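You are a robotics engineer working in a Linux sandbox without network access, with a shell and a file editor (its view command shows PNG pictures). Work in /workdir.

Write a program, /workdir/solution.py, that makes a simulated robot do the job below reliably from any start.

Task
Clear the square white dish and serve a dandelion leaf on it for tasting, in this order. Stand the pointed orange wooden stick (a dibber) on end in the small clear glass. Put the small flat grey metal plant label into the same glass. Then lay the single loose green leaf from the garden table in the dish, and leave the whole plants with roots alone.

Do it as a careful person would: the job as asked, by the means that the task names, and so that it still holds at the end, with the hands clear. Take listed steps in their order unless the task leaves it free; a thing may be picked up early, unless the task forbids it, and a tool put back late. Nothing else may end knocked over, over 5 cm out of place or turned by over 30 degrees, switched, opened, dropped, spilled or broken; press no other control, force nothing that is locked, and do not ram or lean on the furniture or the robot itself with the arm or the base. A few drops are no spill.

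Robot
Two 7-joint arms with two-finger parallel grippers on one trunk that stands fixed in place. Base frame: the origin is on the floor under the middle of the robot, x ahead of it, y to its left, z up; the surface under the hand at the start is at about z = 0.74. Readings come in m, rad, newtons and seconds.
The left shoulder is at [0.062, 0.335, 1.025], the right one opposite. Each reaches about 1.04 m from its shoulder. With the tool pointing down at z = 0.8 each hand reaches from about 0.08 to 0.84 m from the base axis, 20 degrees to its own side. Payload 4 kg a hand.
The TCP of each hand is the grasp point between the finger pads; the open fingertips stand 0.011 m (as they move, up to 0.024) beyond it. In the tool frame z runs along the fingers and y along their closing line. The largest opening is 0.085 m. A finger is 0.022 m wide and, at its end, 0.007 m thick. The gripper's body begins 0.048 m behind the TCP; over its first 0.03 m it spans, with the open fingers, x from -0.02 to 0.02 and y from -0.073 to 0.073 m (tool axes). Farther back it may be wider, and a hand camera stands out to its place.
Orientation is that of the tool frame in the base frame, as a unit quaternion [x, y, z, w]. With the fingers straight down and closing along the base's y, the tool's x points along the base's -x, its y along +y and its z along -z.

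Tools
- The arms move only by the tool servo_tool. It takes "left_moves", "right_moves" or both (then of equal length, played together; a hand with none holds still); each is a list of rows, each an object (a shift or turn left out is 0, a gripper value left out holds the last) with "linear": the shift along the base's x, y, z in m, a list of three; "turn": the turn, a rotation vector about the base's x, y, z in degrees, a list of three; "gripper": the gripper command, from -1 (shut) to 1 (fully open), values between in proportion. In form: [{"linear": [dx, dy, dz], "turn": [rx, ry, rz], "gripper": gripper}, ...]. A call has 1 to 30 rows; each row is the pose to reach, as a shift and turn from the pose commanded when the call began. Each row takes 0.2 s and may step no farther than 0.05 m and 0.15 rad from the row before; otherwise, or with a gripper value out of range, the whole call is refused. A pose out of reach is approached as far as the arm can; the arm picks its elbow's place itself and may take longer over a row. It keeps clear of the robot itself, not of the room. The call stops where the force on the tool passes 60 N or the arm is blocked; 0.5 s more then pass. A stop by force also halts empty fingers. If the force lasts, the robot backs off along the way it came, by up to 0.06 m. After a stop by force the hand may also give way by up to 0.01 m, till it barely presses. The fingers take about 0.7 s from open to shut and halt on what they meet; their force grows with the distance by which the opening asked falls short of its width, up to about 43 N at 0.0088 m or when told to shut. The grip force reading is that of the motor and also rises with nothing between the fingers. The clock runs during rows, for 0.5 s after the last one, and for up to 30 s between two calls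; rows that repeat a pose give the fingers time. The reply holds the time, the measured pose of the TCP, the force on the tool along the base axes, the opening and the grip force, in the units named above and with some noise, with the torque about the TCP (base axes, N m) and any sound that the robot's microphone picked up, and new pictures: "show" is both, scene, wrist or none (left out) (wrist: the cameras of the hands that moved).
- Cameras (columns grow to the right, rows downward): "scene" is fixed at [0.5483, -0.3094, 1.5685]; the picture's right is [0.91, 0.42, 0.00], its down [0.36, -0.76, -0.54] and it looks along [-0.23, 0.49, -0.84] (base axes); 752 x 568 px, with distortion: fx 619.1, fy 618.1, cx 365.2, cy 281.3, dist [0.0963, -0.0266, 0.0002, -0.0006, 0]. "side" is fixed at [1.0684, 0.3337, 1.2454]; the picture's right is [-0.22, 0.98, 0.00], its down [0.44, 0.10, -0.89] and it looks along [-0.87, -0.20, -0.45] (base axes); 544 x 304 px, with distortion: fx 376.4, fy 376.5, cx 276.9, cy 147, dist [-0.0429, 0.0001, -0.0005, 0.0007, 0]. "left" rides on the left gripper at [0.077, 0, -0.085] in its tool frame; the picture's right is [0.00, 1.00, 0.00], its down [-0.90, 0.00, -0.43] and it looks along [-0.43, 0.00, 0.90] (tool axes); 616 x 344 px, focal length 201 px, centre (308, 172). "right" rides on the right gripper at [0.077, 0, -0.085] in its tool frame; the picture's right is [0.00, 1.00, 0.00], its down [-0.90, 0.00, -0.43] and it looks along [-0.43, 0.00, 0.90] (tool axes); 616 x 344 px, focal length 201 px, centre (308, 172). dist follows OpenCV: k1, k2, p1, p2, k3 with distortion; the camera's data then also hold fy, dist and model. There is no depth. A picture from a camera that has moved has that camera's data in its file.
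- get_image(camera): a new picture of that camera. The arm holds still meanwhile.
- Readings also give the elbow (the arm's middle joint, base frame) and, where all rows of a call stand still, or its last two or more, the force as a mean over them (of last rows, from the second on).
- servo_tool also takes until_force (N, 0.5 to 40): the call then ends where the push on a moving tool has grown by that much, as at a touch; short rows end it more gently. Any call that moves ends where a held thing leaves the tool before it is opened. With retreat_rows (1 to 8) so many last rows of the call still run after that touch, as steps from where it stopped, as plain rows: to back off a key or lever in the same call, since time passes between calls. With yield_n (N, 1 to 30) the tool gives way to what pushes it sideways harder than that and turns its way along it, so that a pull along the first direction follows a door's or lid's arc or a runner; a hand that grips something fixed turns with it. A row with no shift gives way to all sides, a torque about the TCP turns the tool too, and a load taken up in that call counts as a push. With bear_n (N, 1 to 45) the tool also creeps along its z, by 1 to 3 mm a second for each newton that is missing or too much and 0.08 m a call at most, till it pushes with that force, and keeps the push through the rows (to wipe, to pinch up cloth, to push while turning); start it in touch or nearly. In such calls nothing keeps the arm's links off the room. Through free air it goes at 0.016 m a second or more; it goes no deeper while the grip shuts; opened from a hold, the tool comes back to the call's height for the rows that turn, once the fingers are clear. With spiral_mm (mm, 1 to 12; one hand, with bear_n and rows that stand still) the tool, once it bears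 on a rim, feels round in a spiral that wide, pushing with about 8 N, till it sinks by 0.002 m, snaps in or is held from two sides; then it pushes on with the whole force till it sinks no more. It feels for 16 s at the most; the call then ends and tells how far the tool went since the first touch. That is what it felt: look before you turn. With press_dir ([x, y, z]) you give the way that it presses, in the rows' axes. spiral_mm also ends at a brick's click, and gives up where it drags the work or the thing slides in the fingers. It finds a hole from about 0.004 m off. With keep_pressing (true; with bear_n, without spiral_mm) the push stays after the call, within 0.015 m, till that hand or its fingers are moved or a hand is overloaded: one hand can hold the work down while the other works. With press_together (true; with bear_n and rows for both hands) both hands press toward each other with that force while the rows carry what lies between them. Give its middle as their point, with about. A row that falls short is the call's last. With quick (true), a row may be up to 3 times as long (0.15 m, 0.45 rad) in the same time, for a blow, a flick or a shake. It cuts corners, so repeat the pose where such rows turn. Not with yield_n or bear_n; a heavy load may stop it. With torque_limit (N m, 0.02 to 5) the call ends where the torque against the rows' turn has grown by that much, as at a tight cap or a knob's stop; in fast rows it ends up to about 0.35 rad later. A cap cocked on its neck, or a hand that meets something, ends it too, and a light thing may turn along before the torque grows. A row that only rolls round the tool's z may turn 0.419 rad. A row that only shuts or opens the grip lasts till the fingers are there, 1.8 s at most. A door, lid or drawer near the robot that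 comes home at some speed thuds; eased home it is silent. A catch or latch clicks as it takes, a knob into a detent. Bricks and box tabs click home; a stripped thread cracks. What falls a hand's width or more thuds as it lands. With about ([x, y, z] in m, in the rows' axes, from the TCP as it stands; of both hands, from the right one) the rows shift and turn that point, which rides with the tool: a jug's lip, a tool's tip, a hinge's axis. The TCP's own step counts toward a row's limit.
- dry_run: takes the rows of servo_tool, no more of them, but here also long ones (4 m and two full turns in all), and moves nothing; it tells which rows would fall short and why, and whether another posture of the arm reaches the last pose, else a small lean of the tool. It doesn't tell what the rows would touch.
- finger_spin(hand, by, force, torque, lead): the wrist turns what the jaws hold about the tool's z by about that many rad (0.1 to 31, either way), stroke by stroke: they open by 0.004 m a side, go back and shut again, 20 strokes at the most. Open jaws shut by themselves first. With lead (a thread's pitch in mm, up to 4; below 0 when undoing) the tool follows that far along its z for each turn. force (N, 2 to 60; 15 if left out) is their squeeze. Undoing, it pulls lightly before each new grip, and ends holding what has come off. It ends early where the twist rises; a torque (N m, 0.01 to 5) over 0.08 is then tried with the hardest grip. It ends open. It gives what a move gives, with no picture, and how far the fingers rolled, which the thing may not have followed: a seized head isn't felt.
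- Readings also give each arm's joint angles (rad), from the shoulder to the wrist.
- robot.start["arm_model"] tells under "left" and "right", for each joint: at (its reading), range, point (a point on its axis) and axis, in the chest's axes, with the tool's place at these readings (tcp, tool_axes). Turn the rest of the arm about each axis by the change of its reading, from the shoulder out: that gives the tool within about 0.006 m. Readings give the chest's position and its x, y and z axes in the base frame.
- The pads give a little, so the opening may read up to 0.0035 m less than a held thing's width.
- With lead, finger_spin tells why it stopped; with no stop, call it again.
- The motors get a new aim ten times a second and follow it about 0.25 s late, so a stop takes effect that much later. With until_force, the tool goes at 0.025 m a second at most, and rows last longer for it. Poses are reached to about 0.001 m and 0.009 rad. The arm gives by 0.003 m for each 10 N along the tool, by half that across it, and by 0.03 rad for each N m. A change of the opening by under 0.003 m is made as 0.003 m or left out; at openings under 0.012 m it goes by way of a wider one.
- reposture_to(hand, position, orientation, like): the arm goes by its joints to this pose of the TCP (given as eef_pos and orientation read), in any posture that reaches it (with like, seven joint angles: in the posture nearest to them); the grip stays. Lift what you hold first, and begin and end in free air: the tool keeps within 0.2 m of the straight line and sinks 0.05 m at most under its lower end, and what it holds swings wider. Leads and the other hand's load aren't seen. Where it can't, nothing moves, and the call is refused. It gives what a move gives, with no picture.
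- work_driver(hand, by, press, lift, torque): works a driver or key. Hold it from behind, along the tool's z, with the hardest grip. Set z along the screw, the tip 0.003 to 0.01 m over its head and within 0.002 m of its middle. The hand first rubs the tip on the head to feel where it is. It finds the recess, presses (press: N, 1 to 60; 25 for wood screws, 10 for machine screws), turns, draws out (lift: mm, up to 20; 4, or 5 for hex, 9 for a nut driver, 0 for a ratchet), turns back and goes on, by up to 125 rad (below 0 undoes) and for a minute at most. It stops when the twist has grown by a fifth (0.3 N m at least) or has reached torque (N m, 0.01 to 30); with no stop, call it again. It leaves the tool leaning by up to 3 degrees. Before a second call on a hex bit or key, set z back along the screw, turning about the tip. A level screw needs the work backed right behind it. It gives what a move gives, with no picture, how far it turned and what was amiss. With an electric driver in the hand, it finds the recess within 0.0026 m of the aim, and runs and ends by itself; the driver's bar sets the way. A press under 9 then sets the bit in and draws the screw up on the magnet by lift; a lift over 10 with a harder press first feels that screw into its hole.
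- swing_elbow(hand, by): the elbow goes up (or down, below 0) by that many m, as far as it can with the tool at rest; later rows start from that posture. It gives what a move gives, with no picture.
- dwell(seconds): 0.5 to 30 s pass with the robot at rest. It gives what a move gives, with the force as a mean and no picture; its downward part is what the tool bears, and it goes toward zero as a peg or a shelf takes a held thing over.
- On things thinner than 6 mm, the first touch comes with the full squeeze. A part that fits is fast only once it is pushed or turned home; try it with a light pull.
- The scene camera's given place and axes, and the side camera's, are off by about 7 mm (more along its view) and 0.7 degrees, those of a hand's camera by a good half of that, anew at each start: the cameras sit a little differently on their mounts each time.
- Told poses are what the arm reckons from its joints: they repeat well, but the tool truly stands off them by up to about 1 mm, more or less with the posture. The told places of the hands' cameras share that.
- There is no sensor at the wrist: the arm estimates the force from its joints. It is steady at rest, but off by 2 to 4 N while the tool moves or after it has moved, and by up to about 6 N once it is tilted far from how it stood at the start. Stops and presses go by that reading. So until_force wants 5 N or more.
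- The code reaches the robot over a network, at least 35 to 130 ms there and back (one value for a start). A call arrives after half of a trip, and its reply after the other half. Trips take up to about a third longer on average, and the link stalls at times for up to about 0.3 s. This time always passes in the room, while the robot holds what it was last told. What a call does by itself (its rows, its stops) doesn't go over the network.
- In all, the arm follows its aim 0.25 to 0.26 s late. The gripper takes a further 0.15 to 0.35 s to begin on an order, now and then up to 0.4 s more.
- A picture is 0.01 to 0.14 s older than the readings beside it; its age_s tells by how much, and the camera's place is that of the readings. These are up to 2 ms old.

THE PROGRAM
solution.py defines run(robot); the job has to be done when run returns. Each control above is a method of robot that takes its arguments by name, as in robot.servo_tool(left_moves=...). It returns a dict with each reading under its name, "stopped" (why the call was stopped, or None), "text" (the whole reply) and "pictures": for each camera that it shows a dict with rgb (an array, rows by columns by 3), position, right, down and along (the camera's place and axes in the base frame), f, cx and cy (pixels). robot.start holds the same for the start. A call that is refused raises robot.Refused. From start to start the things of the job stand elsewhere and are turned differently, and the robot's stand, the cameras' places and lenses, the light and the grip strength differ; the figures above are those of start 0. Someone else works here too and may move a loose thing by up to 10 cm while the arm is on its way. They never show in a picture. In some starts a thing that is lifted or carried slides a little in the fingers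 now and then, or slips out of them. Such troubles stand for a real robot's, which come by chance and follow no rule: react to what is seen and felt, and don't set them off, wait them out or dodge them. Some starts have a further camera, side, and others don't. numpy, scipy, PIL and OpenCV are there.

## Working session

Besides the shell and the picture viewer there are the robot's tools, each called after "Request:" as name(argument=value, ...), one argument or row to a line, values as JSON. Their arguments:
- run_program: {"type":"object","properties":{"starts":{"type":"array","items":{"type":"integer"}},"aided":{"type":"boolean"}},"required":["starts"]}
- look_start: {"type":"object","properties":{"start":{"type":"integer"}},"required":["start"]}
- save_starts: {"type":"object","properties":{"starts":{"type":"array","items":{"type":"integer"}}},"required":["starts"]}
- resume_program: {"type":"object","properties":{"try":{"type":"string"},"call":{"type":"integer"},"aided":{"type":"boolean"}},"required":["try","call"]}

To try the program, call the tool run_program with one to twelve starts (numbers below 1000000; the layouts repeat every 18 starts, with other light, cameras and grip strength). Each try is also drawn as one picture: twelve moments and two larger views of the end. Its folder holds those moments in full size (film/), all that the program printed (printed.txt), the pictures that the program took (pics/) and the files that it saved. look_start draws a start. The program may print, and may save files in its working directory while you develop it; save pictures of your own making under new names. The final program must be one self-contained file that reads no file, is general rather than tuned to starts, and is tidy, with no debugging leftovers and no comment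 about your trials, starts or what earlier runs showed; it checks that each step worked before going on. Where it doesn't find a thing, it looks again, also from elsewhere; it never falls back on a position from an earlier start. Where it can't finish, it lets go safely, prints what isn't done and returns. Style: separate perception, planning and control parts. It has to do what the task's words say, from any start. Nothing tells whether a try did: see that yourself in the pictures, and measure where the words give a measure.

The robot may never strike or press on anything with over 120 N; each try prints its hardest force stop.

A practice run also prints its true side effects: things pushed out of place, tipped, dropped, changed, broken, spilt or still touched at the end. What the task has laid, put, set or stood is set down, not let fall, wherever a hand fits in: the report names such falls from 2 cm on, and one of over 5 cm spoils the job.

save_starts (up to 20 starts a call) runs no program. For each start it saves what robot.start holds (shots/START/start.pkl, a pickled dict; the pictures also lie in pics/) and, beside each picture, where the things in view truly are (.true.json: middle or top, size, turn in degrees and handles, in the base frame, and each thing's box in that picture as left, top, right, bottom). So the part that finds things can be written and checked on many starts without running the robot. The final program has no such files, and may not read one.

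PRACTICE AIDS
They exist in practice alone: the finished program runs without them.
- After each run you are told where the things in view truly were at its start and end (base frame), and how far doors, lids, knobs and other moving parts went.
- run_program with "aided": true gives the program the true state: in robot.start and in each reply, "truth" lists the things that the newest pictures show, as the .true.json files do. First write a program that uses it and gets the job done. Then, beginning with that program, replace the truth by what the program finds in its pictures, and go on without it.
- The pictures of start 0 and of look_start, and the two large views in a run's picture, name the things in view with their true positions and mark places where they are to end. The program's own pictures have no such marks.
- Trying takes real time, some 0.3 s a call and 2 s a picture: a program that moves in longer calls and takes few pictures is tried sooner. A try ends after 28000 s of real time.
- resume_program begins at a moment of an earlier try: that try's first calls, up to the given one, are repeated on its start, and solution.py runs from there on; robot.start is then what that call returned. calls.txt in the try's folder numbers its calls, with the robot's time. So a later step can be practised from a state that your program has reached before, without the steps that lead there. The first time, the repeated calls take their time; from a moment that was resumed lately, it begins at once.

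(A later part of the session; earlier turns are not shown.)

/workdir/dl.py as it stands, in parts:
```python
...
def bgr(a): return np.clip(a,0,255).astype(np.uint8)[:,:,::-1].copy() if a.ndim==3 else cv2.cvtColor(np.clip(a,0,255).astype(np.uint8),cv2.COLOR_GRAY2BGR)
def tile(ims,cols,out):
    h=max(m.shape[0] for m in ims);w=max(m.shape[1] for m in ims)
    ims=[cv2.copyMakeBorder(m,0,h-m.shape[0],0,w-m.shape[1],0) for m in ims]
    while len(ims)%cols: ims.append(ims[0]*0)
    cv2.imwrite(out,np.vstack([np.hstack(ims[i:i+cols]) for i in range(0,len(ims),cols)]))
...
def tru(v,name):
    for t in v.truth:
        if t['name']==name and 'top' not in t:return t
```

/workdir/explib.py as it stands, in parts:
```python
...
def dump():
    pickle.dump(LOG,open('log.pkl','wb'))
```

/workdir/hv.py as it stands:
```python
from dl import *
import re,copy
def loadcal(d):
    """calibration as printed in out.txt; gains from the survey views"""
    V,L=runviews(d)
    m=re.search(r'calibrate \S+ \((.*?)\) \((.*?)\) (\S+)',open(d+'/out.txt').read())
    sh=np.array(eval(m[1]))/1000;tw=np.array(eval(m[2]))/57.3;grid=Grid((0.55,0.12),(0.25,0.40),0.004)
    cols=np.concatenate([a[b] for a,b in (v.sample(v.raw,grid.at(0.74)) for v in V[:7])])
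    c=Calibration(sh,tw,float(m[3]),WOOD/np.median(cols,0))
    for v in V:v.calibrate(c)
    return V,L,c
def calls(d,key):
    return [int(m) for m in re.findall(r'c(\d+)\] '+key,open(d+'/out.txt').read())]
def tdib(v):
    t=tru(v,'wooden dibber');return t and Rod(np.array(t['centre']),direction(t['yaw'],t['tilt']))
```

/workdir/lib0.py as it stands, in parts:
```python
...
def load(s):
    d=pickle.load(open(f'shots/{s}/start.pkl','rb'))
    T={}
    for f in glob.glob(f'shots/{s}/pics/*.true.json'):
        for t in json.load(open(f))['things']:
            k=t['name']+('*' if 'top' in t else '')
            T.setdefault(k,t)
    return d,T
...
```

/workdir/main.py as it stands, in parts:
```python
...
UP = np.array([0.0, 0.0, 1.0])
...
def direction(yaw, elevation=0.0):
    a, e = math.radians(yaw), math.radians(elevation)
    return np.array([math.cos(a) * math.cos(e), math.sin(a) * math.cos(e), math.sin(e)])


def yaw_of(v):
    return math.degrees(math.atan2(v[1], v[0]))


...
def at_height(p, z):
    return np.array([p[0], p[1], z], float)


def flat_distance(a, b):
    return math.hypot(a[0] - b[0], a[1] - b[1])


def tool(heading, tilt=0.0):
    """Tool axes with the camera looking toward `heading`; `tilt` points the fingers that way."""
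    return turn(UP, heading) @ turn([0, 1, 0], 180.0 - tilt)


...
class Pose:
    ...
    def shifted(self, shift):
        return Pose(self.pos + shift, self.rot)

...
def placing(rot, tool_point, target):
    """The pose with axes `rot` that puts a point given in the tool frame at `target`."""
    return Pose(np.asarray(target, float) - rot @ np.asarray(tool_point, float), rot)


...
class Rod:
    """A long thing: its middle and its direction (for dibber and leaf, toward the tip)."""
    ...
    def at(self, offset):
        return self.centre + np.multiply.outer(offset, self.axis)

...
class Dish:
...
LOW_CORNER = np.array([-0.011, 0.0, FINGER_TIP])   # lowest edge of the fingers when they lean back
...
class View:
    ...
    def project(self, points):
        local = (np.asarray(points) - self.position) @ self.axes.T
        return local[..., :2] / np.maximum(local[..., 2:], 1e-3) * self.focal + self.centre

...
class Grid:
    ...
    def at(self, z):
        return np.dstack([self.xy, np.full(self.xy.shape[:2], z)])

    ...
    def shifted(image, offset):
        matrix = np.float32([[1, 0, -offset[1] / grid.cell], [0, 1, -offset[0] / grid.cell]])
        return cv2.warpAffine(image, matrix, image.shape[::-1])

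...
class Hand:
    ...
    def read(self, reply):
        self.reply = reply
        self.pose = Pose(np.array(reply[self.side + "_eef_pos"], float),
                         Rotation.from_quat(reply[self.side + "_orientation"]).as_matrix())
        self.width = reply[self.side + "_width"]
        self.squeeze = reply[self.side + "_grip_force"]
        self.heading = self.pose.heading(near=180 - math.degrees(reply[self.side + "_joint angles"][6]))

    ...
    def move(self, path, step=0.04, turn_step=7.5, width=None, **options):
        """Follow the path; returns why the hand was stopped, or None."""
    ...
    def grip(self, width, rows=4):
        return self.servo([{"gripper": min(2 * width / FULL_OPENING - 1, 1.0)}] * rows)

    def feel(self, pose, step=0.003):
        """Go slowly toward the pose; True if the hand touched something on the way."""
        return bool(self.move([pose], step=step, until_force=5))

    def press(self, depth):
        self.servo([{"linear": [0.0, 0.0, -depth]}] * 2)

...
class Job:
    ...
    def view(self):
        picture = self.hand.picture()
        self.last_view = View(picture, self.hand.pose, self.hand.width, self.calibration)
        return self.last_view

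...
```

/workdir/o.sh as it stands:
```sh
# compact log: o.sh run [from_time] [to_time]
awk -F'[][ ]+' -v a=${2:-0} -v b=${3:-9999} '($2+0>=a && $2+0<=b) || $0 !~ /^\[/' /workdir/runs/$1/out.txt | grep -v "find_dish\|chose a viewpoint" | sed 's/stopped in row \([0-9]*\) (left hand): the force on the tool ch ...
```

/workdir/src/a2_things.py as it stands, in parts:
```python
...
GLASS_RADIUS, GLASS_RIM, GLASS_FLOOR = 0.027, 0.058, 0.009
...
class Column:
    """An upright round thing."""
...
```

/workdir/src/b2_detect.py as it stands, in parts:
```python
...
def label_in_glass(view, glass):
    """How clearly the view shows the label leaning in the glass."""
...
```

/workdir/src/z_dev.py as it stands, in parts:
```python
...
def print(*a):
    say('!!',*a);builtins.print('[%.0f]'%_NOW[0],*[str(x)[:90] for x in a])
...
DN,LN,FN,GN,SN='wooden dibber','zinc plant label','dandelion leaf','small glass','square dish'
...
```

```bash
cd /workdir && for s in 37 45; do sh o.sh 023_start$s 72 90 | grep -v held; done; echo; sh o.sh 023_start38 0 135 | grep -v "held\|glass_cand\|standing"; echo; sh o.sh 023_start43 95 140; grep -h calibrate runs/023*/out.txt
```

```text
[ 75.2 c42]    servo (377.9,256.4,853.6) w 0.0136 gf 33.0 F [0.8, 0.9, 2.0] TOUCH
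[ 76.9 c43]    servo (377.9,256.4,853.6) w 0.0304 gf 0.2 F [0.9, 0.8, 1.6] 
[ 81.8 c47] glass_candidates [('(392.0,252.0)', 0.72)] | T (390,251,769) -46.0 0 
[ 86.3 c50] find_standing_dibber (373.7,256.3,801.3) yaw 164.2 el 54.2 c0.59 | T (372,256,803) 165.0 54 
[ 76.2 c42]    servo (298.2,126.6,858.7) w 0.0131 gf 38.6 F [0.9, 0.3, 0.1] TOUCH
[ 78.0 c43]    servo (298.2,126.6,858.7) w 0.0301 gf 0.1 F [0.9, 0.1, -0.1] 
[ 83.1 c47] glass_candidates [('(312.5,121.5)', 0.73)] | T (312,121,769) -59.0 0 
[ 88.0 c50] find_standing_dibber (294.7,125.6,801.9) yaw 166.6 el 53.8 c0.57 | T (294,125,803) 167.0 54 

[  4.8 c2]    dry left hand would fall short: row 3, 4 (row 3: joint 1 at its end (1 is at the shoulder); short by 0.1
[  4.8 c3]    dry left hand would fall short: row 3, 4 (row 3: joint 1 at its end (1 is at the shoulder); short by 0.1
[ 28.4 c19] calibrate (1.4,-1.2,-1.3) (-0.32,-0.39,-0.34) 0.7451
[ 28.4 c19] find_obstacles ['(504,39)', '(708,456)', '(741,24)', '(669,51)']
[ 28.4 c19] find_lying_dibber (479.4,113.9,765.1) yaw 161.8 el 6.3 c0.41 | T (480,112,760) 161.0 5 
[ 28.4 c19] find_leaf (474.3,-172.2,747.1) yaw -54.4 el 0.0 | T (470,-171,741)   0.744
[ 47.3 c25] find_lying_dibber (481.2,113.5,764.8) yaw 161.4 el 6.0 c0.51 | T (480,112,760) 161.0 5 
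[ 47.3 c25] dibber_grasps 51
[ 52.0 c27] chose the dibber (443.5,126.2,782.6) h161 z(0.42,-0.14,-0.90) room 40.3
[ 52.8 c28] find_lying_dibber (481.2,114.8,764.8) yaw 161.7 el 6.0 c0.52 | T (480,112,760) 161.0 5 
[ 56.9 c30]    servo (442.9,127.5,782.6) w 0.0259 gf 0.1 F [-0.1, -0.2, 0.0] 
[ 58.8 c31]    servo (443.4,127.2,782.7) w 0.0133 gf 39.7 F [1.3, -0.6, 0.6] 
[ 63.1 c34]    servo (442.8,127.0,832.4) w 0.0079 gf 0.1 F [0.4, -0.1, -0.9] 
[ 78.0 c44] find_lying_dibber (456.7,123.0,768.2) yaw 161.4 el -1.1 c0.53 | T (455,122,763) 161.0 9 
[ 78.0 c44] dibber_grasps 97
[ 81.7 c46] chose the dibber (446.1,126.5,783.3) h161 z(0.31,-0.10,-0.95) room 37.6
[ 82.5 c47] find_lying_dibber (459.4,122.6,767.9) yaw 161.5 el 9.4 c0.55 | T (455,122,763) 161.0 9 
[ 82.5 c47] !! the dibber is no longer where it was
[ 85.5 c48]    servo (431.2,131.5,830.3) w 0.0335 gf 0.1 F [0.0, -1.1, -0.3] 
[100.4 c58] find_lying_dibber (456.7,123.1,768.2) yaw 161.4 el -1.1 c0.53 | T (455,122,763) 161.0 9 
[100.4 c58] dibber_grasps 96
[104.2 c60] chose the dibber (446.1,126.6,783.3) h161 z(0.31,-0.10,-0.95) room 37.7
[105.0 c61] find_lying_dibber (459.1,122.6,767.9) yaw 161.4 el 9.4 c0.49 | T (455,122,763) 161.0 9 
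[105.0 c61] !! the dibber is no longer where it was
[107.6 c62]    servo (431.0,131.6,830.6) w 0.0346 gf 0.0 F [0.7, 0.5, 0.6] 
[122.4 c72] find_lying_dibber (460.1,122.0,767.9) yaw 161.3 el 9.4 c0.53 | T (455,122,763) 161.0 9 
[122.4 c72] dibber_grasps 99
[127.3 c74] chose the dibber (447.1,126.4,782.8) h161 z(0.46,-0.16,-0.87) room 37.5
[128.1 c75] find_lying_dibber (458.5,123.3,767.9) yaw 161.5 el 9.4 c0.5 | T (455,122,763) 161.0 9 
[132.3 c77]    servo (445.2,127.1,782.9) w 0.0256 gf 0.1 F [0.8, -0.1, 0.2] 
[134.1 c78]    servo (445.2,127.1,782.9) w 0.0151 gf 39.8 F [0.5, 0.3, 0.1] 

[ 98.2 c57] chose the label (449.4,178.9,773.5) h158 z(0.24,-0.10,-0.97) room 9.9
[ 99.0 c58] find_lying_label (464.3,172.7,748.5) yaw 158.0 el 0.0 c0.58 | T (465,171,747) -22.0 1 
[103.2 c60]    servo (449.9,178.6,771.9) w 0.0152 gf 0.1 F [-1.4, 0.3, -0.3] TOUCH
[110.3 c62]    servo (450.1,178.7,771.9) w 0.0095 gf 1.4 F [-1.0, -0.5, 2.4] 
[111.8 c63]    servo (449.9,178.1,771.9) w 0.0144 gf 0.2 F [-1.1, -1.3, 2.8] 
[114.8 c65]    servo (450.3,178.5,772.0) w 0.0144 gf 0.1 F [-0.8, 0.4, -0.6] TOUCH
[122.1 c67]    servo (450.3,178.5,771.9) w 0.0095 gf 0.8 F [-0.3, -0.2, 2.4] 
[123.8 c68]    servo (449.8,177.9,771.9) w 0.0144 gf 0.1 F [-0.9, -1.1, 2.3] 
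[126.9 c70]    servo (449.7,178.4,772.0) w 0.0144 gf 0.1 F [-1.3, -2.0, -1.3] TOUCH
[129.6 c72]    servo (449.8,178.3,771.9) w 0.0095 gf 4.1 F [-0.4, -0.1, 2.7] 
[131.3 c73]    servo (449.4,177.9,771.7) w 0.0152 gf 0.0 F [-0.2, -0.2, 2.3] 
[134.3 c75]    servo (450.3,178.8,771.8) w 0.0152 gf 0.2 F [0.4, -1.1, 1.1] TOUCH
[136.8 c77]    servo (450.4,178.6,771.8) w 0.0095 gf 1.6 F [2.5, -2.1, 2.9] 
[138.5 c78]    servo (449.9,177.9,772.0) w 0.0152 gf 0.1 F [1.8, -3.0, 3.4] 
[138.5 c78] !! the fingers do not catch the label's edges
[ 28.4 c19] calibrate 5.9s (1.5,-1.8,-4.7) (-0.09,0.39,-0.07) 0.7393
[ 28.4 c19] calibrate 4.6s (1.4,-1.2,-1.3) (-0.32,-0.39,-0.34) 0.7451
[ 28.7 c19] calibrate 5.4s (0.9,0.3,-5.7) (0.07,-0.20,-0.27) 0.7407
[ 29.1 c19] calibrate 6.1s (3.6,-3.3,-6.8) (0.26,-0.09,0.23) 0.7405
[ 28.5 c19] calibrate 5.5s (-1.5,-2.2,1.2) (-0.20,-0.13,-0.32) 0.7418
[ 29.5 c19] calibrate 5.6s (1.6,-0.1,-2.9) (0.30,-0.17,0.01) 0.7401
[ 29.7 c19] calibrate 6.0s (8.6,-5.1,-0.1) (0.29,0.38,-0.25) 0.7409
[ 28.7 c19] calibrate 5.7s (-0.3,-1.3,0.8) (-0.14,-0.05,-0.25) 0.7409
```

```bash
cd /workdir && python - <<'E'
from hv import *
for s,c in ((37,76),(38,33),(40,35),(41,33),(50,83)):
    L=pickle.load(open(f'runs/023_start{s}/log.pkl','rb'))
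    n,k,r=L[c];print(s,len(k['left_moves']),np.round(k['left_moves'][min(4,len(k['left_moves'])-1)]['linear'],3),r['left_eef_pos'],r['left_width'],r['left_grip_force'],'before',L[c-1][2].get('left_width') or L[c-2][2].get('left_width'))
print(r['text'])
E
sh o.sh 023_start40 60 95 | grep -v "glass_cand\|standing"
```

```text
37 22 [-0.013  0.012  0.063] [0.4978, 0.1984, 0.8813] 0.0068 0.0 before 0.01
38 5 [0.   0.   0.05] [0.4429, 0.1269, 0.8325] 0.0 30.6 before 0.0133
40 15 [-0.029 -0.023  0.101] [0.439, 0.1734, 0.9288] 0.0 19.0 before 0.0135
41 5 [0.   0.   0.05] [0.4426, 0.1756, 0.8279] 0.0 31.5 before 0.0137
50 22 [ 0.03  -0.002  0.062] [0.4708, 0.1882, 0.8824] 0.0072 0.0 before 0.0099
time: 138.9
left_eef_pos: [0.4708, 0.1882, 0.8824]
left_orientation: [0.947, -0.247, 0.201, 0.051]
left_contact_force: [-0.2, -0.7, -0.3]
left_torque: [-0.14, -0.14, 0.08]
left_width: 0.0072
left_grip_force: 0.0
left_joint angles: [0.126, 0.332, -0.166, 2.21, -0.194, 0.202, 0.422]
left_elbow: [0.195, 0.318, 1.423]
right_eef_pos: [0.2696, -0.5799, 1.08]
right_orientation: [0.665, 0.747, 0.0, 0.002]
right_contact_force: [0.2, -0.3, -0.1]
right_torque: [-0.06, 0.09, -0.07]
right_width: 0.0851
right_grip_force: 0.0
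right_joint angles: [-0.468, 0.028, 0.426, 1.724, -0.01, 1.388, 2.583]
right_elbow: [0.0699, -0.3419, 1.4451]
left joints allow a turn about the tool's z of: [4.014, -4.538]
chest position: [-0.0001, 0.0, 1.0247]
chest axes: [[1.0, 0.0001, 0.0001], [-0.0001, 1.0, 0.0], [-0.0001, 0.0, 1.0]]
stopped in row 5 (left hand): the held thing left the tool; the commanded pose is now the measured one
[ 61.5 c33] dibber_stand_headings 23
[ 62.8 c35]    servo (439.0,173.4,928.8) w 0.0 gf 19.0 F [-0.7, 0.4, -1.1] stopped in row 4 (left hand): the held thing left the tool; the comman
[ 62.8 c35] !! a move was cut short: stopped in row 4 (left hand): the held thing left the tool; the commanded pose is now the measured one
[ 64.4 c36]    servo (439.3,173.0,928.6) w 0.008 gf 0.0 F [-0.7, -0.3, -0.5] 
[ 79.8 c46] find_lying_dibber (438.1,176.4,758.9) yaw 163.8 el -14.3 c0.43 | T (438,176,757) 164.0 14 
[ 79.8 c46] dibber_grasps 81
[ 83.2 c48] chose the dibber (431.0,178.5,773.3) h164 z(0.10,-0.03,-1.00) room 43.1
[ 84.0 c49] find_lying_dibber (438.0,176.6,758.9) yaw 163.9 el -14.3 c0.44 | T (438,176,757) 164.0 14 
[ 88.3 c51]    servo (431.5,178.5,773.9) w 0.026 gf 0.1 F [-0.4, -2.3, 0.0] 
[ 90.1 c52]    servo (431.6,178.4,773.9) w 0.0152 gf 23.9 F [-0.3, -2.2, 0.0] 
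[ 90.9 c53] find_held_dibber c0.6 fit (0.1,0.0,-1.3) true end (-0.0,1.5,2.2) mid (-0.0,0.6,1.9) ang 1
[ 92.7 c54] dibber_stand_headings 0
[ 92.7 c54] !! there is no clear way to the glass
```

```bash
cd /workdir && for d in runs/02[23]*; do echo $(basename $d) $(grep -m1 "chose the glass" $d/out.txt | cut -d'(' -f2-3 | cut -c1-44) $(grep -A12 "chose the glass" $d/out.txt | grep -m1 servo | cut -c22-48) $(grep "find_standing_dibber.*yaw" $d/out.txt | head -1| sed 's/.*T//'); done; python - <<'E'
import pickle,glob
for d in sorted(glob.glob('/workdir/runs/02[23]*'))+['/workdir/runs/018_start30']:
    L=pickle.load(open(d+'/log.pkl','rb'));o=[]
    for i,(n,k,r) in enumerate(L):
        if n=='servo_tool' and 'left_moves' in k and abs(k['left_moves'][0].get('gripper',9)-(2*0.0084/0.085-1))<1e-6:
            o.append('z%.1f w%.1f f%.1f dt%.1f/%.1f'%(r['left_eef_pos'][2]*1000,r['left_width']*1000,r['left_grip_force'],L[i-1][2]['time']-L[i-2][2]['time'],r['time']-L[i-1][2]['time']))
    print(d[-11:],max(r.get('left_grip_force',0) for n,k,r in L),o)
for s in (37,38,40):
    L=pickle.load(open(f'/workdir/runs/023_start{s}/log.pkl','rb'));print(L[0][2]['left_joint angles'],L[0][2]['left_eef_pos'],L[0][2]['left_orientation'])
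L=pickle.load(open(f'/workdir/runs/023_start38/log.pkl','rb'));print(L[2][2]['text']);print([r['left_joint angles'] for n,k,r in L[:20] if r.get('pictures')])
E
```

```text
022_start36 334.2,223.5,848.0) h165 z(-0.65,0.17,-0.74) (333.2,224.1,845.9) w 0.014 (325,223,803) 165.0 55
022_start39 540.5,404.2,849.5) h90 z(0.00,0.67,-0.74) ro (541.3,397.8,847.6) w 0.013 (539,414,813) 77.0 84
023_start37 377.7,256.2,853.2) h165 z(-0.65,0.17,-0.74) (377.9,256.4,853.6) w 0.013 (372,256,803) 165.0 54
023_start38 456.5,427.5,834.4) h135 z(-0.41,0.41,-0.82) (456.5,428.2,834.2) w 0.014 (450,435,812) 132.0 78
023_start40
023_start41 515.0,445.9,846.1) h90 z(0.00,0.63,-0.77) ro (514.8,446.4,849.0) w 0.014 (514,451,812) 90.0 79
023_start43 283.3,97.8,855.8) h195 z(-0.64,-0.17,-0.75) (283.3,97.0,855.9) w 0.0137 (281,95,811) -167.0 71
023_start45 298.0,125.8,854.9) h165 z(-0.64,0.17,-0.75) (298.2,126.6,858.7) w 0.013 (294,125,803) 167.0 54
023_start47 324.2,39.0,854.9) h180 z(-0.67,0.00,-0.74) r (324.0,39.3,855.9) w 0.0136 (320,39,811) -177.0 71
023_start50 670.6,209.9,855.4) h60 z(0.33,0.58,-0.75) ro (671.5,211.3,854.3) w 0.013 (672,213,811) 60.0 71
022_start36 44.3 ['z772.6 w9.6 f4.0 dt1.0/1.9', 'z772.3 w9.6 f22.8 dt1.0/1.7']
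022_start39 37.4 ['z771.9 w9.7 f3.4 dt1.0/1.5', 'z772.3 w9.7 f19.8 dt1.0/1.7']
023_start37 33.4 ['z772.0 w9.6 f17.0 dt0.9/2.0']
023_start38 40.2 ['z773.6 w9.7 f20.3 dt0.9/2.0']
023_start40 24.8 []
023_start41 41.4 []
023_start43 22.6 ['z771.9 w9.5 f1.4 dt1.0/6.1', 'z771.9 w9.5 f0.8 dt1.0/6.3', 'z771.9 w9.5 f4.1 dt0.9/1.8', 'z771.8 w9.5 f1.6 dt0.9/1.6']
023_start45 39.5 ['z771.5 w9.6 f3.2 dt1.0/1.6', 'z771.4 w9.6 f3.5 dt1.0/1.9', 'z771.5 w9.6 f20.2 dt1.1/2.0']
023_start47 41.3 ['z772.7 w10.1 f5.3 dt1.0/1.9', 'z772.7 w9.5 f22.5 dt1.0/1.8']
023_start50 33.4 ['z772.3 w9.5 f4.4 dt1.0/1.8', 'z772.3 w9.5 f17.5 dt0.9/1.6']
018_start30 23.5 ['z771.9 w9.6 f15.5 dt0.9/1.8']
[0.079, 0.466, 0.679, 1.436, -0.291, 1.342, -2.529] [0.5063, 0.4928, 1.0165] [0.0, 1.0, 0.001, 0.0]
[2.204, -0.787, 1.372, 1.553, 0.773, 1.719, 2.377] [0.4627, 0.3411, 1.0689] [-0.001, 1.0, -0.003, -0.001]
[-0.253, 0.356, -0.599, 1.532, 0.202, 1.314, 2.773] [0.4793, 0.2562, 1.0329] [-0.001, 1.0, -0.002, 0.001]
left hand would fall short: row 3, 4 (row 3: joint 1 at its end (1 is at the shoulder); short by 0.137 m and 0.384 rad; another posture of the arm reaches the last pose)
[[2.204, -0.787, 1.372, 1.553, 0.773, 1.719, 2.377], [3.026, -0.464, 2.115, 2.025, 0.618, 0.681, -0.387], [3.012, -0.684, 2.147, 1.269, 0.377, 1.658, -0.801], [1.707, 0.169, 1.614, 2.183, -0.216, 0.834, 0.031], [1.004, 0.586, 1.424, 1.922, -0.534, 0.862, -0.274], [0.988, 0.977, 1.457, 1.466, -0.798, 1.51, -1.41]]
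```

```bash
cd /workdir && cat > exp2.py <<'E'

def _exp(robot):
    j=Job(robot);hand=j.hand;w=j.world
    w.table=0.7405;w.dish=Dish(np.array([0.4775,0.191,0.7405]),71.2)
    for ask in ASKS:
        j.view();t=_T[LN]
        rod=Rod(np.array(t['centre']),direction(t['yaw']+180 if abs(t['yaw'])<90 else t['yaw']))
        pinch=placing(tool(yaw_of(rod.axis),-15),LOW_CORNER,at_height(rod.at(0.018),0.7462))
        hand.move([pinch.shifted(0.004*UP)],step=0.015)
        hand.feel(pinch.shifted(-0.004*UP),step=0.001)
        hand.press(0.001)
        t0=hand.reply['time'];hand.grip(ask);a=(hand.width,hand.squeeze,round(hand.reply['time']-t0,1))
        z=hand.pose
        hand.move([z.shifted(0.004*UP),z.shifted(0.012*UP)],step=0.008)
        j.view();t=_T.get(LN,t)
        print(ask,a,'lifted',hand.width,hand.squeeze,t['centre'],t['yaw'],t['tilt'])
        hand.move([z.shifted(0.002*UP)],step=0.008)
        hand.grip(0.015)
        hand.move([z.shifted(0.03*UP)],step=0.015)
_run=_exp
E
(cat main.py src/z_dev.py exp2.py; echo "ASKS=[0.0084,0.0084,0.0084,0.008,0.008,0.008,0.0076,0.0076,0.0076,0.007,0.007,0.007]") > solution.py
```

```text
(no output)
```

Request:
resume_program(
  try="023_start43",
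  call=58,
  aided=true,
)

```text
start 43: the program ran to its end; ended at 285 s after 120 calls; force stops 0; side effects: none; picture: runs/024_start43/film.png
truly, at the start (base frame, m): wooden dibber middle [0.43, 0.162, 0.76], turned 161.0 degrees; small glass top [0.3, 0.101, 0.749], turned 30.0 degrees; zinc plant label middle [0.465, 0.171, 0.747], turned -22.0 degrees; dandelion leaf middle [0.42, -0.121, 0.741], its own corners [[0.368, -0.068, 0.741], [0.431, -0.165, 0.743], [0.464, -0.154, 0.743], [0.373, -0.064, 0.741]], 100% lying open; dish top [0.478, 0.191, 0.746], turned 71.0 degrees; wooden salad bowl middle [0.665, 0.51, 0.795], turned 90.0 degrees; twine spool middle [0.456, 0.086, 0.778], turned 90.0 degrees; square dish middle [0.477, 0.191, 0.749], turned 71.0 degrees; short twine middle [0.541, 0.027, 0.741]; twine end middle [0.502, 0.082, 0.752]; chopping board middle [0.664, -0.161, 0.744], turned -48.0 degrees; small glass middle [0.3, 0.101, 0.769], turned 30.0 degrees; dandelion flower middle [0.738, 0.298, 0.748], turned 124.0 degrees; cigarette stub middle [0.611, 0.096, 0.76], turned 98.0 degrees; twine coil middle [0.542, 0.114, 0.742]; cigarette stub middle [0.618, 0.086, 0.753], turned 170.0 degrees
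truly, at the end (base frame, m): wooden dibber middle [0.281, 0.095, 0.811], turned -167.0 degrees; small glass top [0.3, 0.101, 0.749], turned 30.0 degrees; zinc plant label middle [0.456, 0.159, 0.747], turned -24.0 degrees; dandelion leaf middle [0.42, -0.121, 0.741], its own corners [[0.368, -0.068, 0.741], [0.431, -0.165, 0.743], [0.464, -0.154, 0.743], [0.373, -0.064, 0.741]], 100% lying open; dish top [0.477, 0.188, 0.746], turned 73.0 degrees; square dish middle [0.477, 0.188, 0.749], turned 73.0 degrees; twine spool middle [0.456, 0.086, 0.778], turned 90.0 degrees; twine end middle [0.502, 0.082, 0.752]; twine coil middle [0.542, 0.114, 0.742]; small glass middle [0.3, 0.101, 0.769], turned 30.0 degrees; short twine middle [0.541, 0.027, 0.741]; cigarette stub middle [0.611, 0.096, 0.76], turned 98.0 degrees; cigarette stub middle [0.617, 0.108, 0.753], turned 174.0 degrees; cigarette stub middle [0.622, 0.119, 0.753], turned -178.0 degrees; ashtray middle [0.62, 0.102, 0.753], turned 90.0 degrees; cigarette stub middle [0.618, 0.086, 0.753], turned 170.0 degrees
[112] 0.0084 (0.0095, 1.3, 6.1) lifted 0.0087 0.0 [0.464, 0.17, 0.747] -22.0 1
[125] 0.0084 (0.0095, 1.9, 1.8) lifted 0.0084 0.0 [0.463, 0.169, 0.747] -22.0 1
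[142] 0.0084 (0.0095, 1.6, 6.1) lifted 0.0087 0.0 [0.462, 0.168, 0.747] -21.0 1
[159] 0.008 (0.0095, 3.2, 6.2) lifted 0.0095 3.5 [0.461, 0.166, 0.753] -21.0 12
[171] 0.008 (0.0095, 1.5, 1.8) lifted 0.0087 0.0 [0.461, 0.165, 0.747] -21.0 1
[188] 0.008 (0.0095, 3.9, 6.2) lifted 0.0076 0.1 [0.46, 0.165, 0.747] -28.0 1
[200] 0.0076 (0.0095, 4.4, 1.6) lifted 0.0095 3.9 [0.46, 0.164, 0.757] -26.0 1
[218] 0.0076 (0.0095, 2.1, 6.1) lifted 0.0084 0.0 [0.458, 0.163, 0.747] -26.0 1
[230] 0.0076 (0.0095, 4.5, 1.5) lifted 0.0095 5.1 [0.458, 0.162, 0.758] -25.0 1
[247] 0.007 (0.0095, 5.6, 6.2) lifted 0.0095 5.7 [0.457, 0.161, 0.757] -24.0 1
[264] 0.007 (0.0095, 5.9, 6.1) lifted 0.0095 5.9 [0.457, 0.161, 0.757] -24.0 1
[281] 0.007 (0.0095, 6.8, 6.2) lifted 0.0095 6.6 [0.456, 0.159, 0.758] -24.0 1
```

```bash
cd /workdir && python - <<'E'
import pickle,glob,numpy as np
for s in range(20):
    try:r=pickle.load(open(f'shots/{s}/start.pkl','rb'))
    except Exception: continue
    print(s,np.round(r['left_joint angles'],1),np.round(r['left_eef_pos'],2),np.round(r['right_joint angles'],1),np.round(r['right_eef_pos'],2))
print([j['range'] for j in r['arm_model']['left']['joints']] if 'joints' in r['arm_model']['left'] else r['arm_model']['left'].keys())
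for s in (37,40):
    L=pickle.load(open(f'/workdir/runs/023_start{s}/log.pkl','rb'));print([np.round(r['left_joint angles'],1).tolist() for n,k,r in L[:23] if r.get('pictures')])
E
```

```text
0 [ 0.3  0.5  0.9  1.3 -0.4  1.5 -2.6] [0.54 0.43 1.05] [ 0.8  0.3 -0.   1.4  0.   1.5  2.4] [ 0.38 -0.03  1.08]
1 [ 0.4  0.3  0.9  1.5 -0.2  1.4 -2.6] [0.46 0.44 1.07] [ 0.3  0.4 -0.4  1.3  0.1  1.5  2.5] [ 0.45 -0.09  1.1 ]
2 [ 0.   0.5  0.7  1.4 -0.3  1.4 -2.4] [0.52 0.53 1.01] [ 0.8  0.3  0.   1.3 -0.   1.5  2.3] [0.38 0.   1.1 ]
3 [ 0.2  0.4  0.6  1.6 -0.2  1.3 -2.7] [0.48 0.43 1.01] [ 0.8  0.3 -0.   1.5  0.   1.3  2.3] [ 0.38 -0.02  1.04]
4 [ 0.6  0.4  0.9  1.6 -0.4  1.3 -2.8] [0.5  0.33 1.01] [ 0.4  0.4 -0.3  1.2  0.1  1.5  2.5] [ 0.45 -0.07  1.09]
5 [-0.1  0.5  0.7  1.4 -0.3  1.4 -2.4] [0.49 0.57 1.03] [ 0.7  0.3 -0.   1.5  0.   1.3  2.4] [ 0.38 -0.02  1.02]
6 [-0.   0.5  0.8  1.3 -0.4  1.4 -2.3] [0.49 0.57 1.03] [ 0.8  0.3  0.   1.4 -0.   1.4  2.3] [ 0.38 -0.01  1.06]
7 [ 2.1 -0.7  1.2  1.6  0.7  1.8  2.4] [0.42 0.35 1.11] [ 0.3  0.4 -0.5  1.4  0.2  1.4  2.4] [ 0.45 -0.08  1.03]
8 [ 0.   0.2  0.7  1.4 -0.1  1.6 -2.5] [0.4  0.53 1.12] [ 0.8  0.3  0.   1.3 -0.   1.5  2.3] [ 0.38 -0.01  1.08]
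9 [-0.6  0.5 -1.5  1.5  0.4  1.6  2.3] [0.41 0.21 1.1 ] [-0.1  0.5 -0.8  1.4  0.4  1.4  2.5] [ 0.52 -0.17  1.02]
10 [ 0.6  0.5  1.1  1.6 -0.4  1.3 -2.7] [0.5  0.35 1.01] [ 0.7  0.3 -0.1  1.4  0.   1.4  2.4] [ 0.37 -0.03  1.06]
11 [ 0.1  0.2 -0.2  1.5  0.   1.5  2.8] [0.41 0.2  1.11] [-0.   0.3 -0.6  1.5  0.2  1.4  2.6] [ 0.43 -0.17  1.06]
12 [ 0.2  0.3  0.5  1.6 -0.2  1.2 -2.8] [0.46 0.42 1.02] [ 0.1  0.6 -0.6  1.2  0.3  1.4  2.5] [ 0.53 -0.11  1.02]
13 [-0.4  0.3 -0.7  1.6  0.2  1.4  2.9] [0.46 0.29 1.05] [ 0.7  0.3 -0.1  1.5  0.   1.3  2.4] [ 0.37 -0.04  1.03]
14 [ 1.   0.4  1.5  1.6 -0.4  1.5 -2.7] [0.44 0.32 1.08] [ 0.4  0.4 -0.3  1.4  0.1  1.4  2.5] [ 0.45 -0.08  1.04]
15 [-0.6  0.5 -1.1  1.6  0.4  1.4  2.6] [0.47 0.27 1.03] [-0.3  0.6 -0.9  1.4  0.5  1.4  2.5] [ 0.51 -0.2   1.02]
16 [ 0.7  0.5  1.2  1.6 -0.5  1.3 -2.6] [0.49 0.34 1.01] [ 0.3  0.4 -0.4  1.3  0.1  1.4  2.5] [ 0.45 -0.09  1.07]
17 [ 0.1  0.5  0.8  1.3 -0.4  1.5 -2.5] [0.51 0.52 1.05] [ 0.8  0.3  0.   1.3 -0.   1.5  2.4] [ 0.38 -0.02  1.09]
dict_keys(['at', 'range', 'point', 'axis', 'slides', 'tcp', 'tool_axes'])
[[0.1, 0.5, 0.7, 1.4, -0.3, 1.3, -2.5], [0.5, 0.6, 0.3, 1.4, -0.0, 1.2, -2.0], [0.3, 0.3, 0.2, 1.9, 0.3, 0.8, -1.1], [0.3, 0.0, -0.0, 2.1, 0.1, 0.8, -0.3], [0.4, 0.5, -0.1, 1.2, -0.1, 1.6, -0.4], [0.5, 0.3, -0.3, 2.0, 0.1, 0.6, 0.1], [0.5, 0.7, -0.5, 1.1, 0.2, 1.2, 0.9], [0.3, 0.2, -0.1, 2.4, 0.2, 0.4, -0.5]]
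[[-0.3, 0.4, -0.6, 1.5, 0.2, 1.3, 2.8], [0.6, 0.7, -0.3, 1.1, 0.1, 1.2, 1.0], [0.6, 0.3, -0.1, 2.0, -0.0, 0.6, 0.2], [0.5, 0.5, 0.1, 1.3, -0.1, 1.6, -0.4], [0.4, 0.0, 0.1, 2.2, 0.0, 0.8, -0.3], [0.4, 0.3, 0.4, 1.9, 0.2, 0.8, -1.0], [0.6, 0.6, 0.5, 1.5, -0.1, 1.2, -2.0], [1.0, 0.3, -0.0, 2.2, 0.3, 0.5, -1.3]]
```

```bash
cd /workdir && cat > t5.py <<'E'
from hv import *
ims=[]
for d in ('023_start38','023_start45','023_start47'):
    V,L,c=loadcal('runs/'+d)
    for v in V:
        if v.call in calls('runs/'+d,'find_held_label'): ims.append(cv2.resize(bgr(v.rgb*1.3)[110:270,283:333],None,fx=2.6,fy=2.6,interpolation=cv2.INTER_CUBIC))
tile(ims,12,'m.png')
E
python t5.py
```

```text
(no output)
```

View /workdir/m.png

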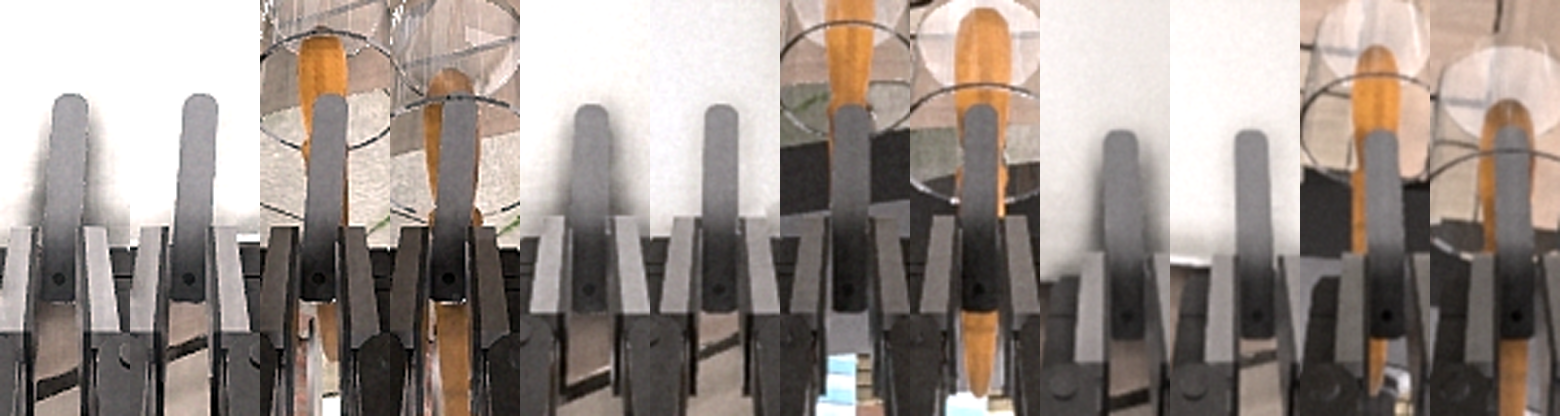

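```bash
cd /workdir && cat > t5.py <<'E'
from hv import *
ims=[]
for d in ('023_start37','023_start43','023_start45','023_start47','023_start50'):
    V,L,c=loadcal('runs/'+d)
    for v in V:
        if v.call in calls('runs/'+d,'find_held_dibber'): ims.append(cv2.resize(bgr(v.rgb*1.3)[50:290,289:327],None,fx=2,fy=2.5,interpolation=cv2.INTER_CUBIC))
tile(ims,20,'m.png')
E
python t5.py
```

```text
(no output)
```

View /workdir/m.png

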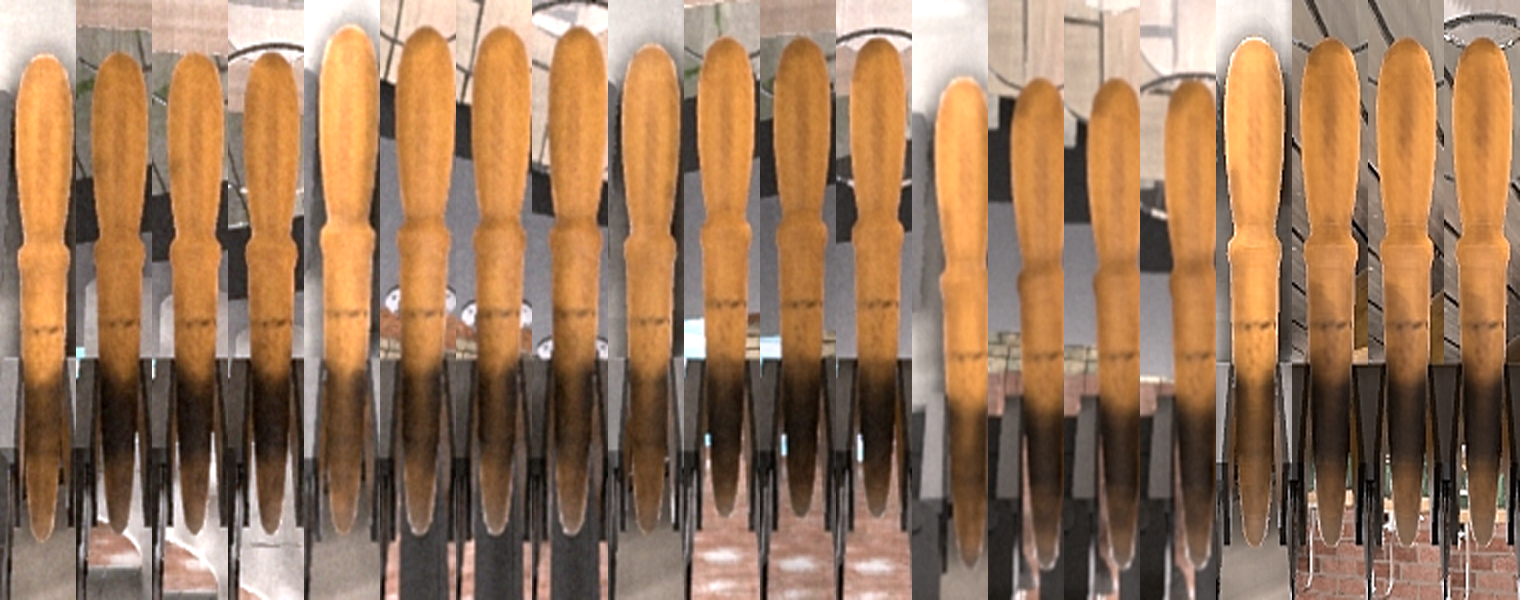

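```bash
cd /workdir && cat > gl.py <<'E'
from hv import *
import os
def glassviews(dirs):
    out=[]
    for d in dirs:
        V,L,c=loadcal(d);txt=open(d+'/out.txt').read()
        for m in re.finditer(r"c(\d+)\] glass_candidates \S+ \[\('\((.*?)\)'[^\n]*\n(?:[^\n]*(?:chose|dry)[^\n]*\n)*[^\n]*c(\d+)\] find_standing_dibber \S+ (\S+)",txt):
            if m[4]=='None':continue
            vs=[v for v in V if v.call in(int(m[1]),int(m[3]))]
            g=Column(np.r_[np.array(eval(m[2]))/1000,c.table],GLASS_RADIUS,GLASS_RIM)
            t=[tru(v,'zinc plant label') for v in vs];t=[x for x in t if x]
            out.append((os.path.basename(d),vs,g,bool(t) and flat_distance(t[0]['centre'],g.centre)<0.026))
    return out
if __name__=='__main__':
    G=glassviews(sorted(glob.glob('runs/02[23]*')));pickle.dump([(n,[(v.call) for v in vs],g.centre,p) for n,vs,g,p in G],open('gl.pkl','wb'))
    ims=[]
    for n,vs,g,p in sorted(G,key=lambda x:-x[3])[:14]:
        for v in vs:
            u,w=v.project(g.centre+0.035*UP).astype(int)
            a=cv2.resize(bgr(v.rgb*1.25)[w-42:w+42,u-42:u+42],None,fx=2.3,fy=2.3,interpolation=cv2.INTER_CUBIC)
            cv2.putText(a,'%s %d %.2f'%(n[-2:],p,label_in_glass(v,g)),(3,14),0,0.5,(0,0,255),1);ims.append(a)
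    tile(ims,8,'m.png')
E
python gl.py
```

```text
(no output)
```

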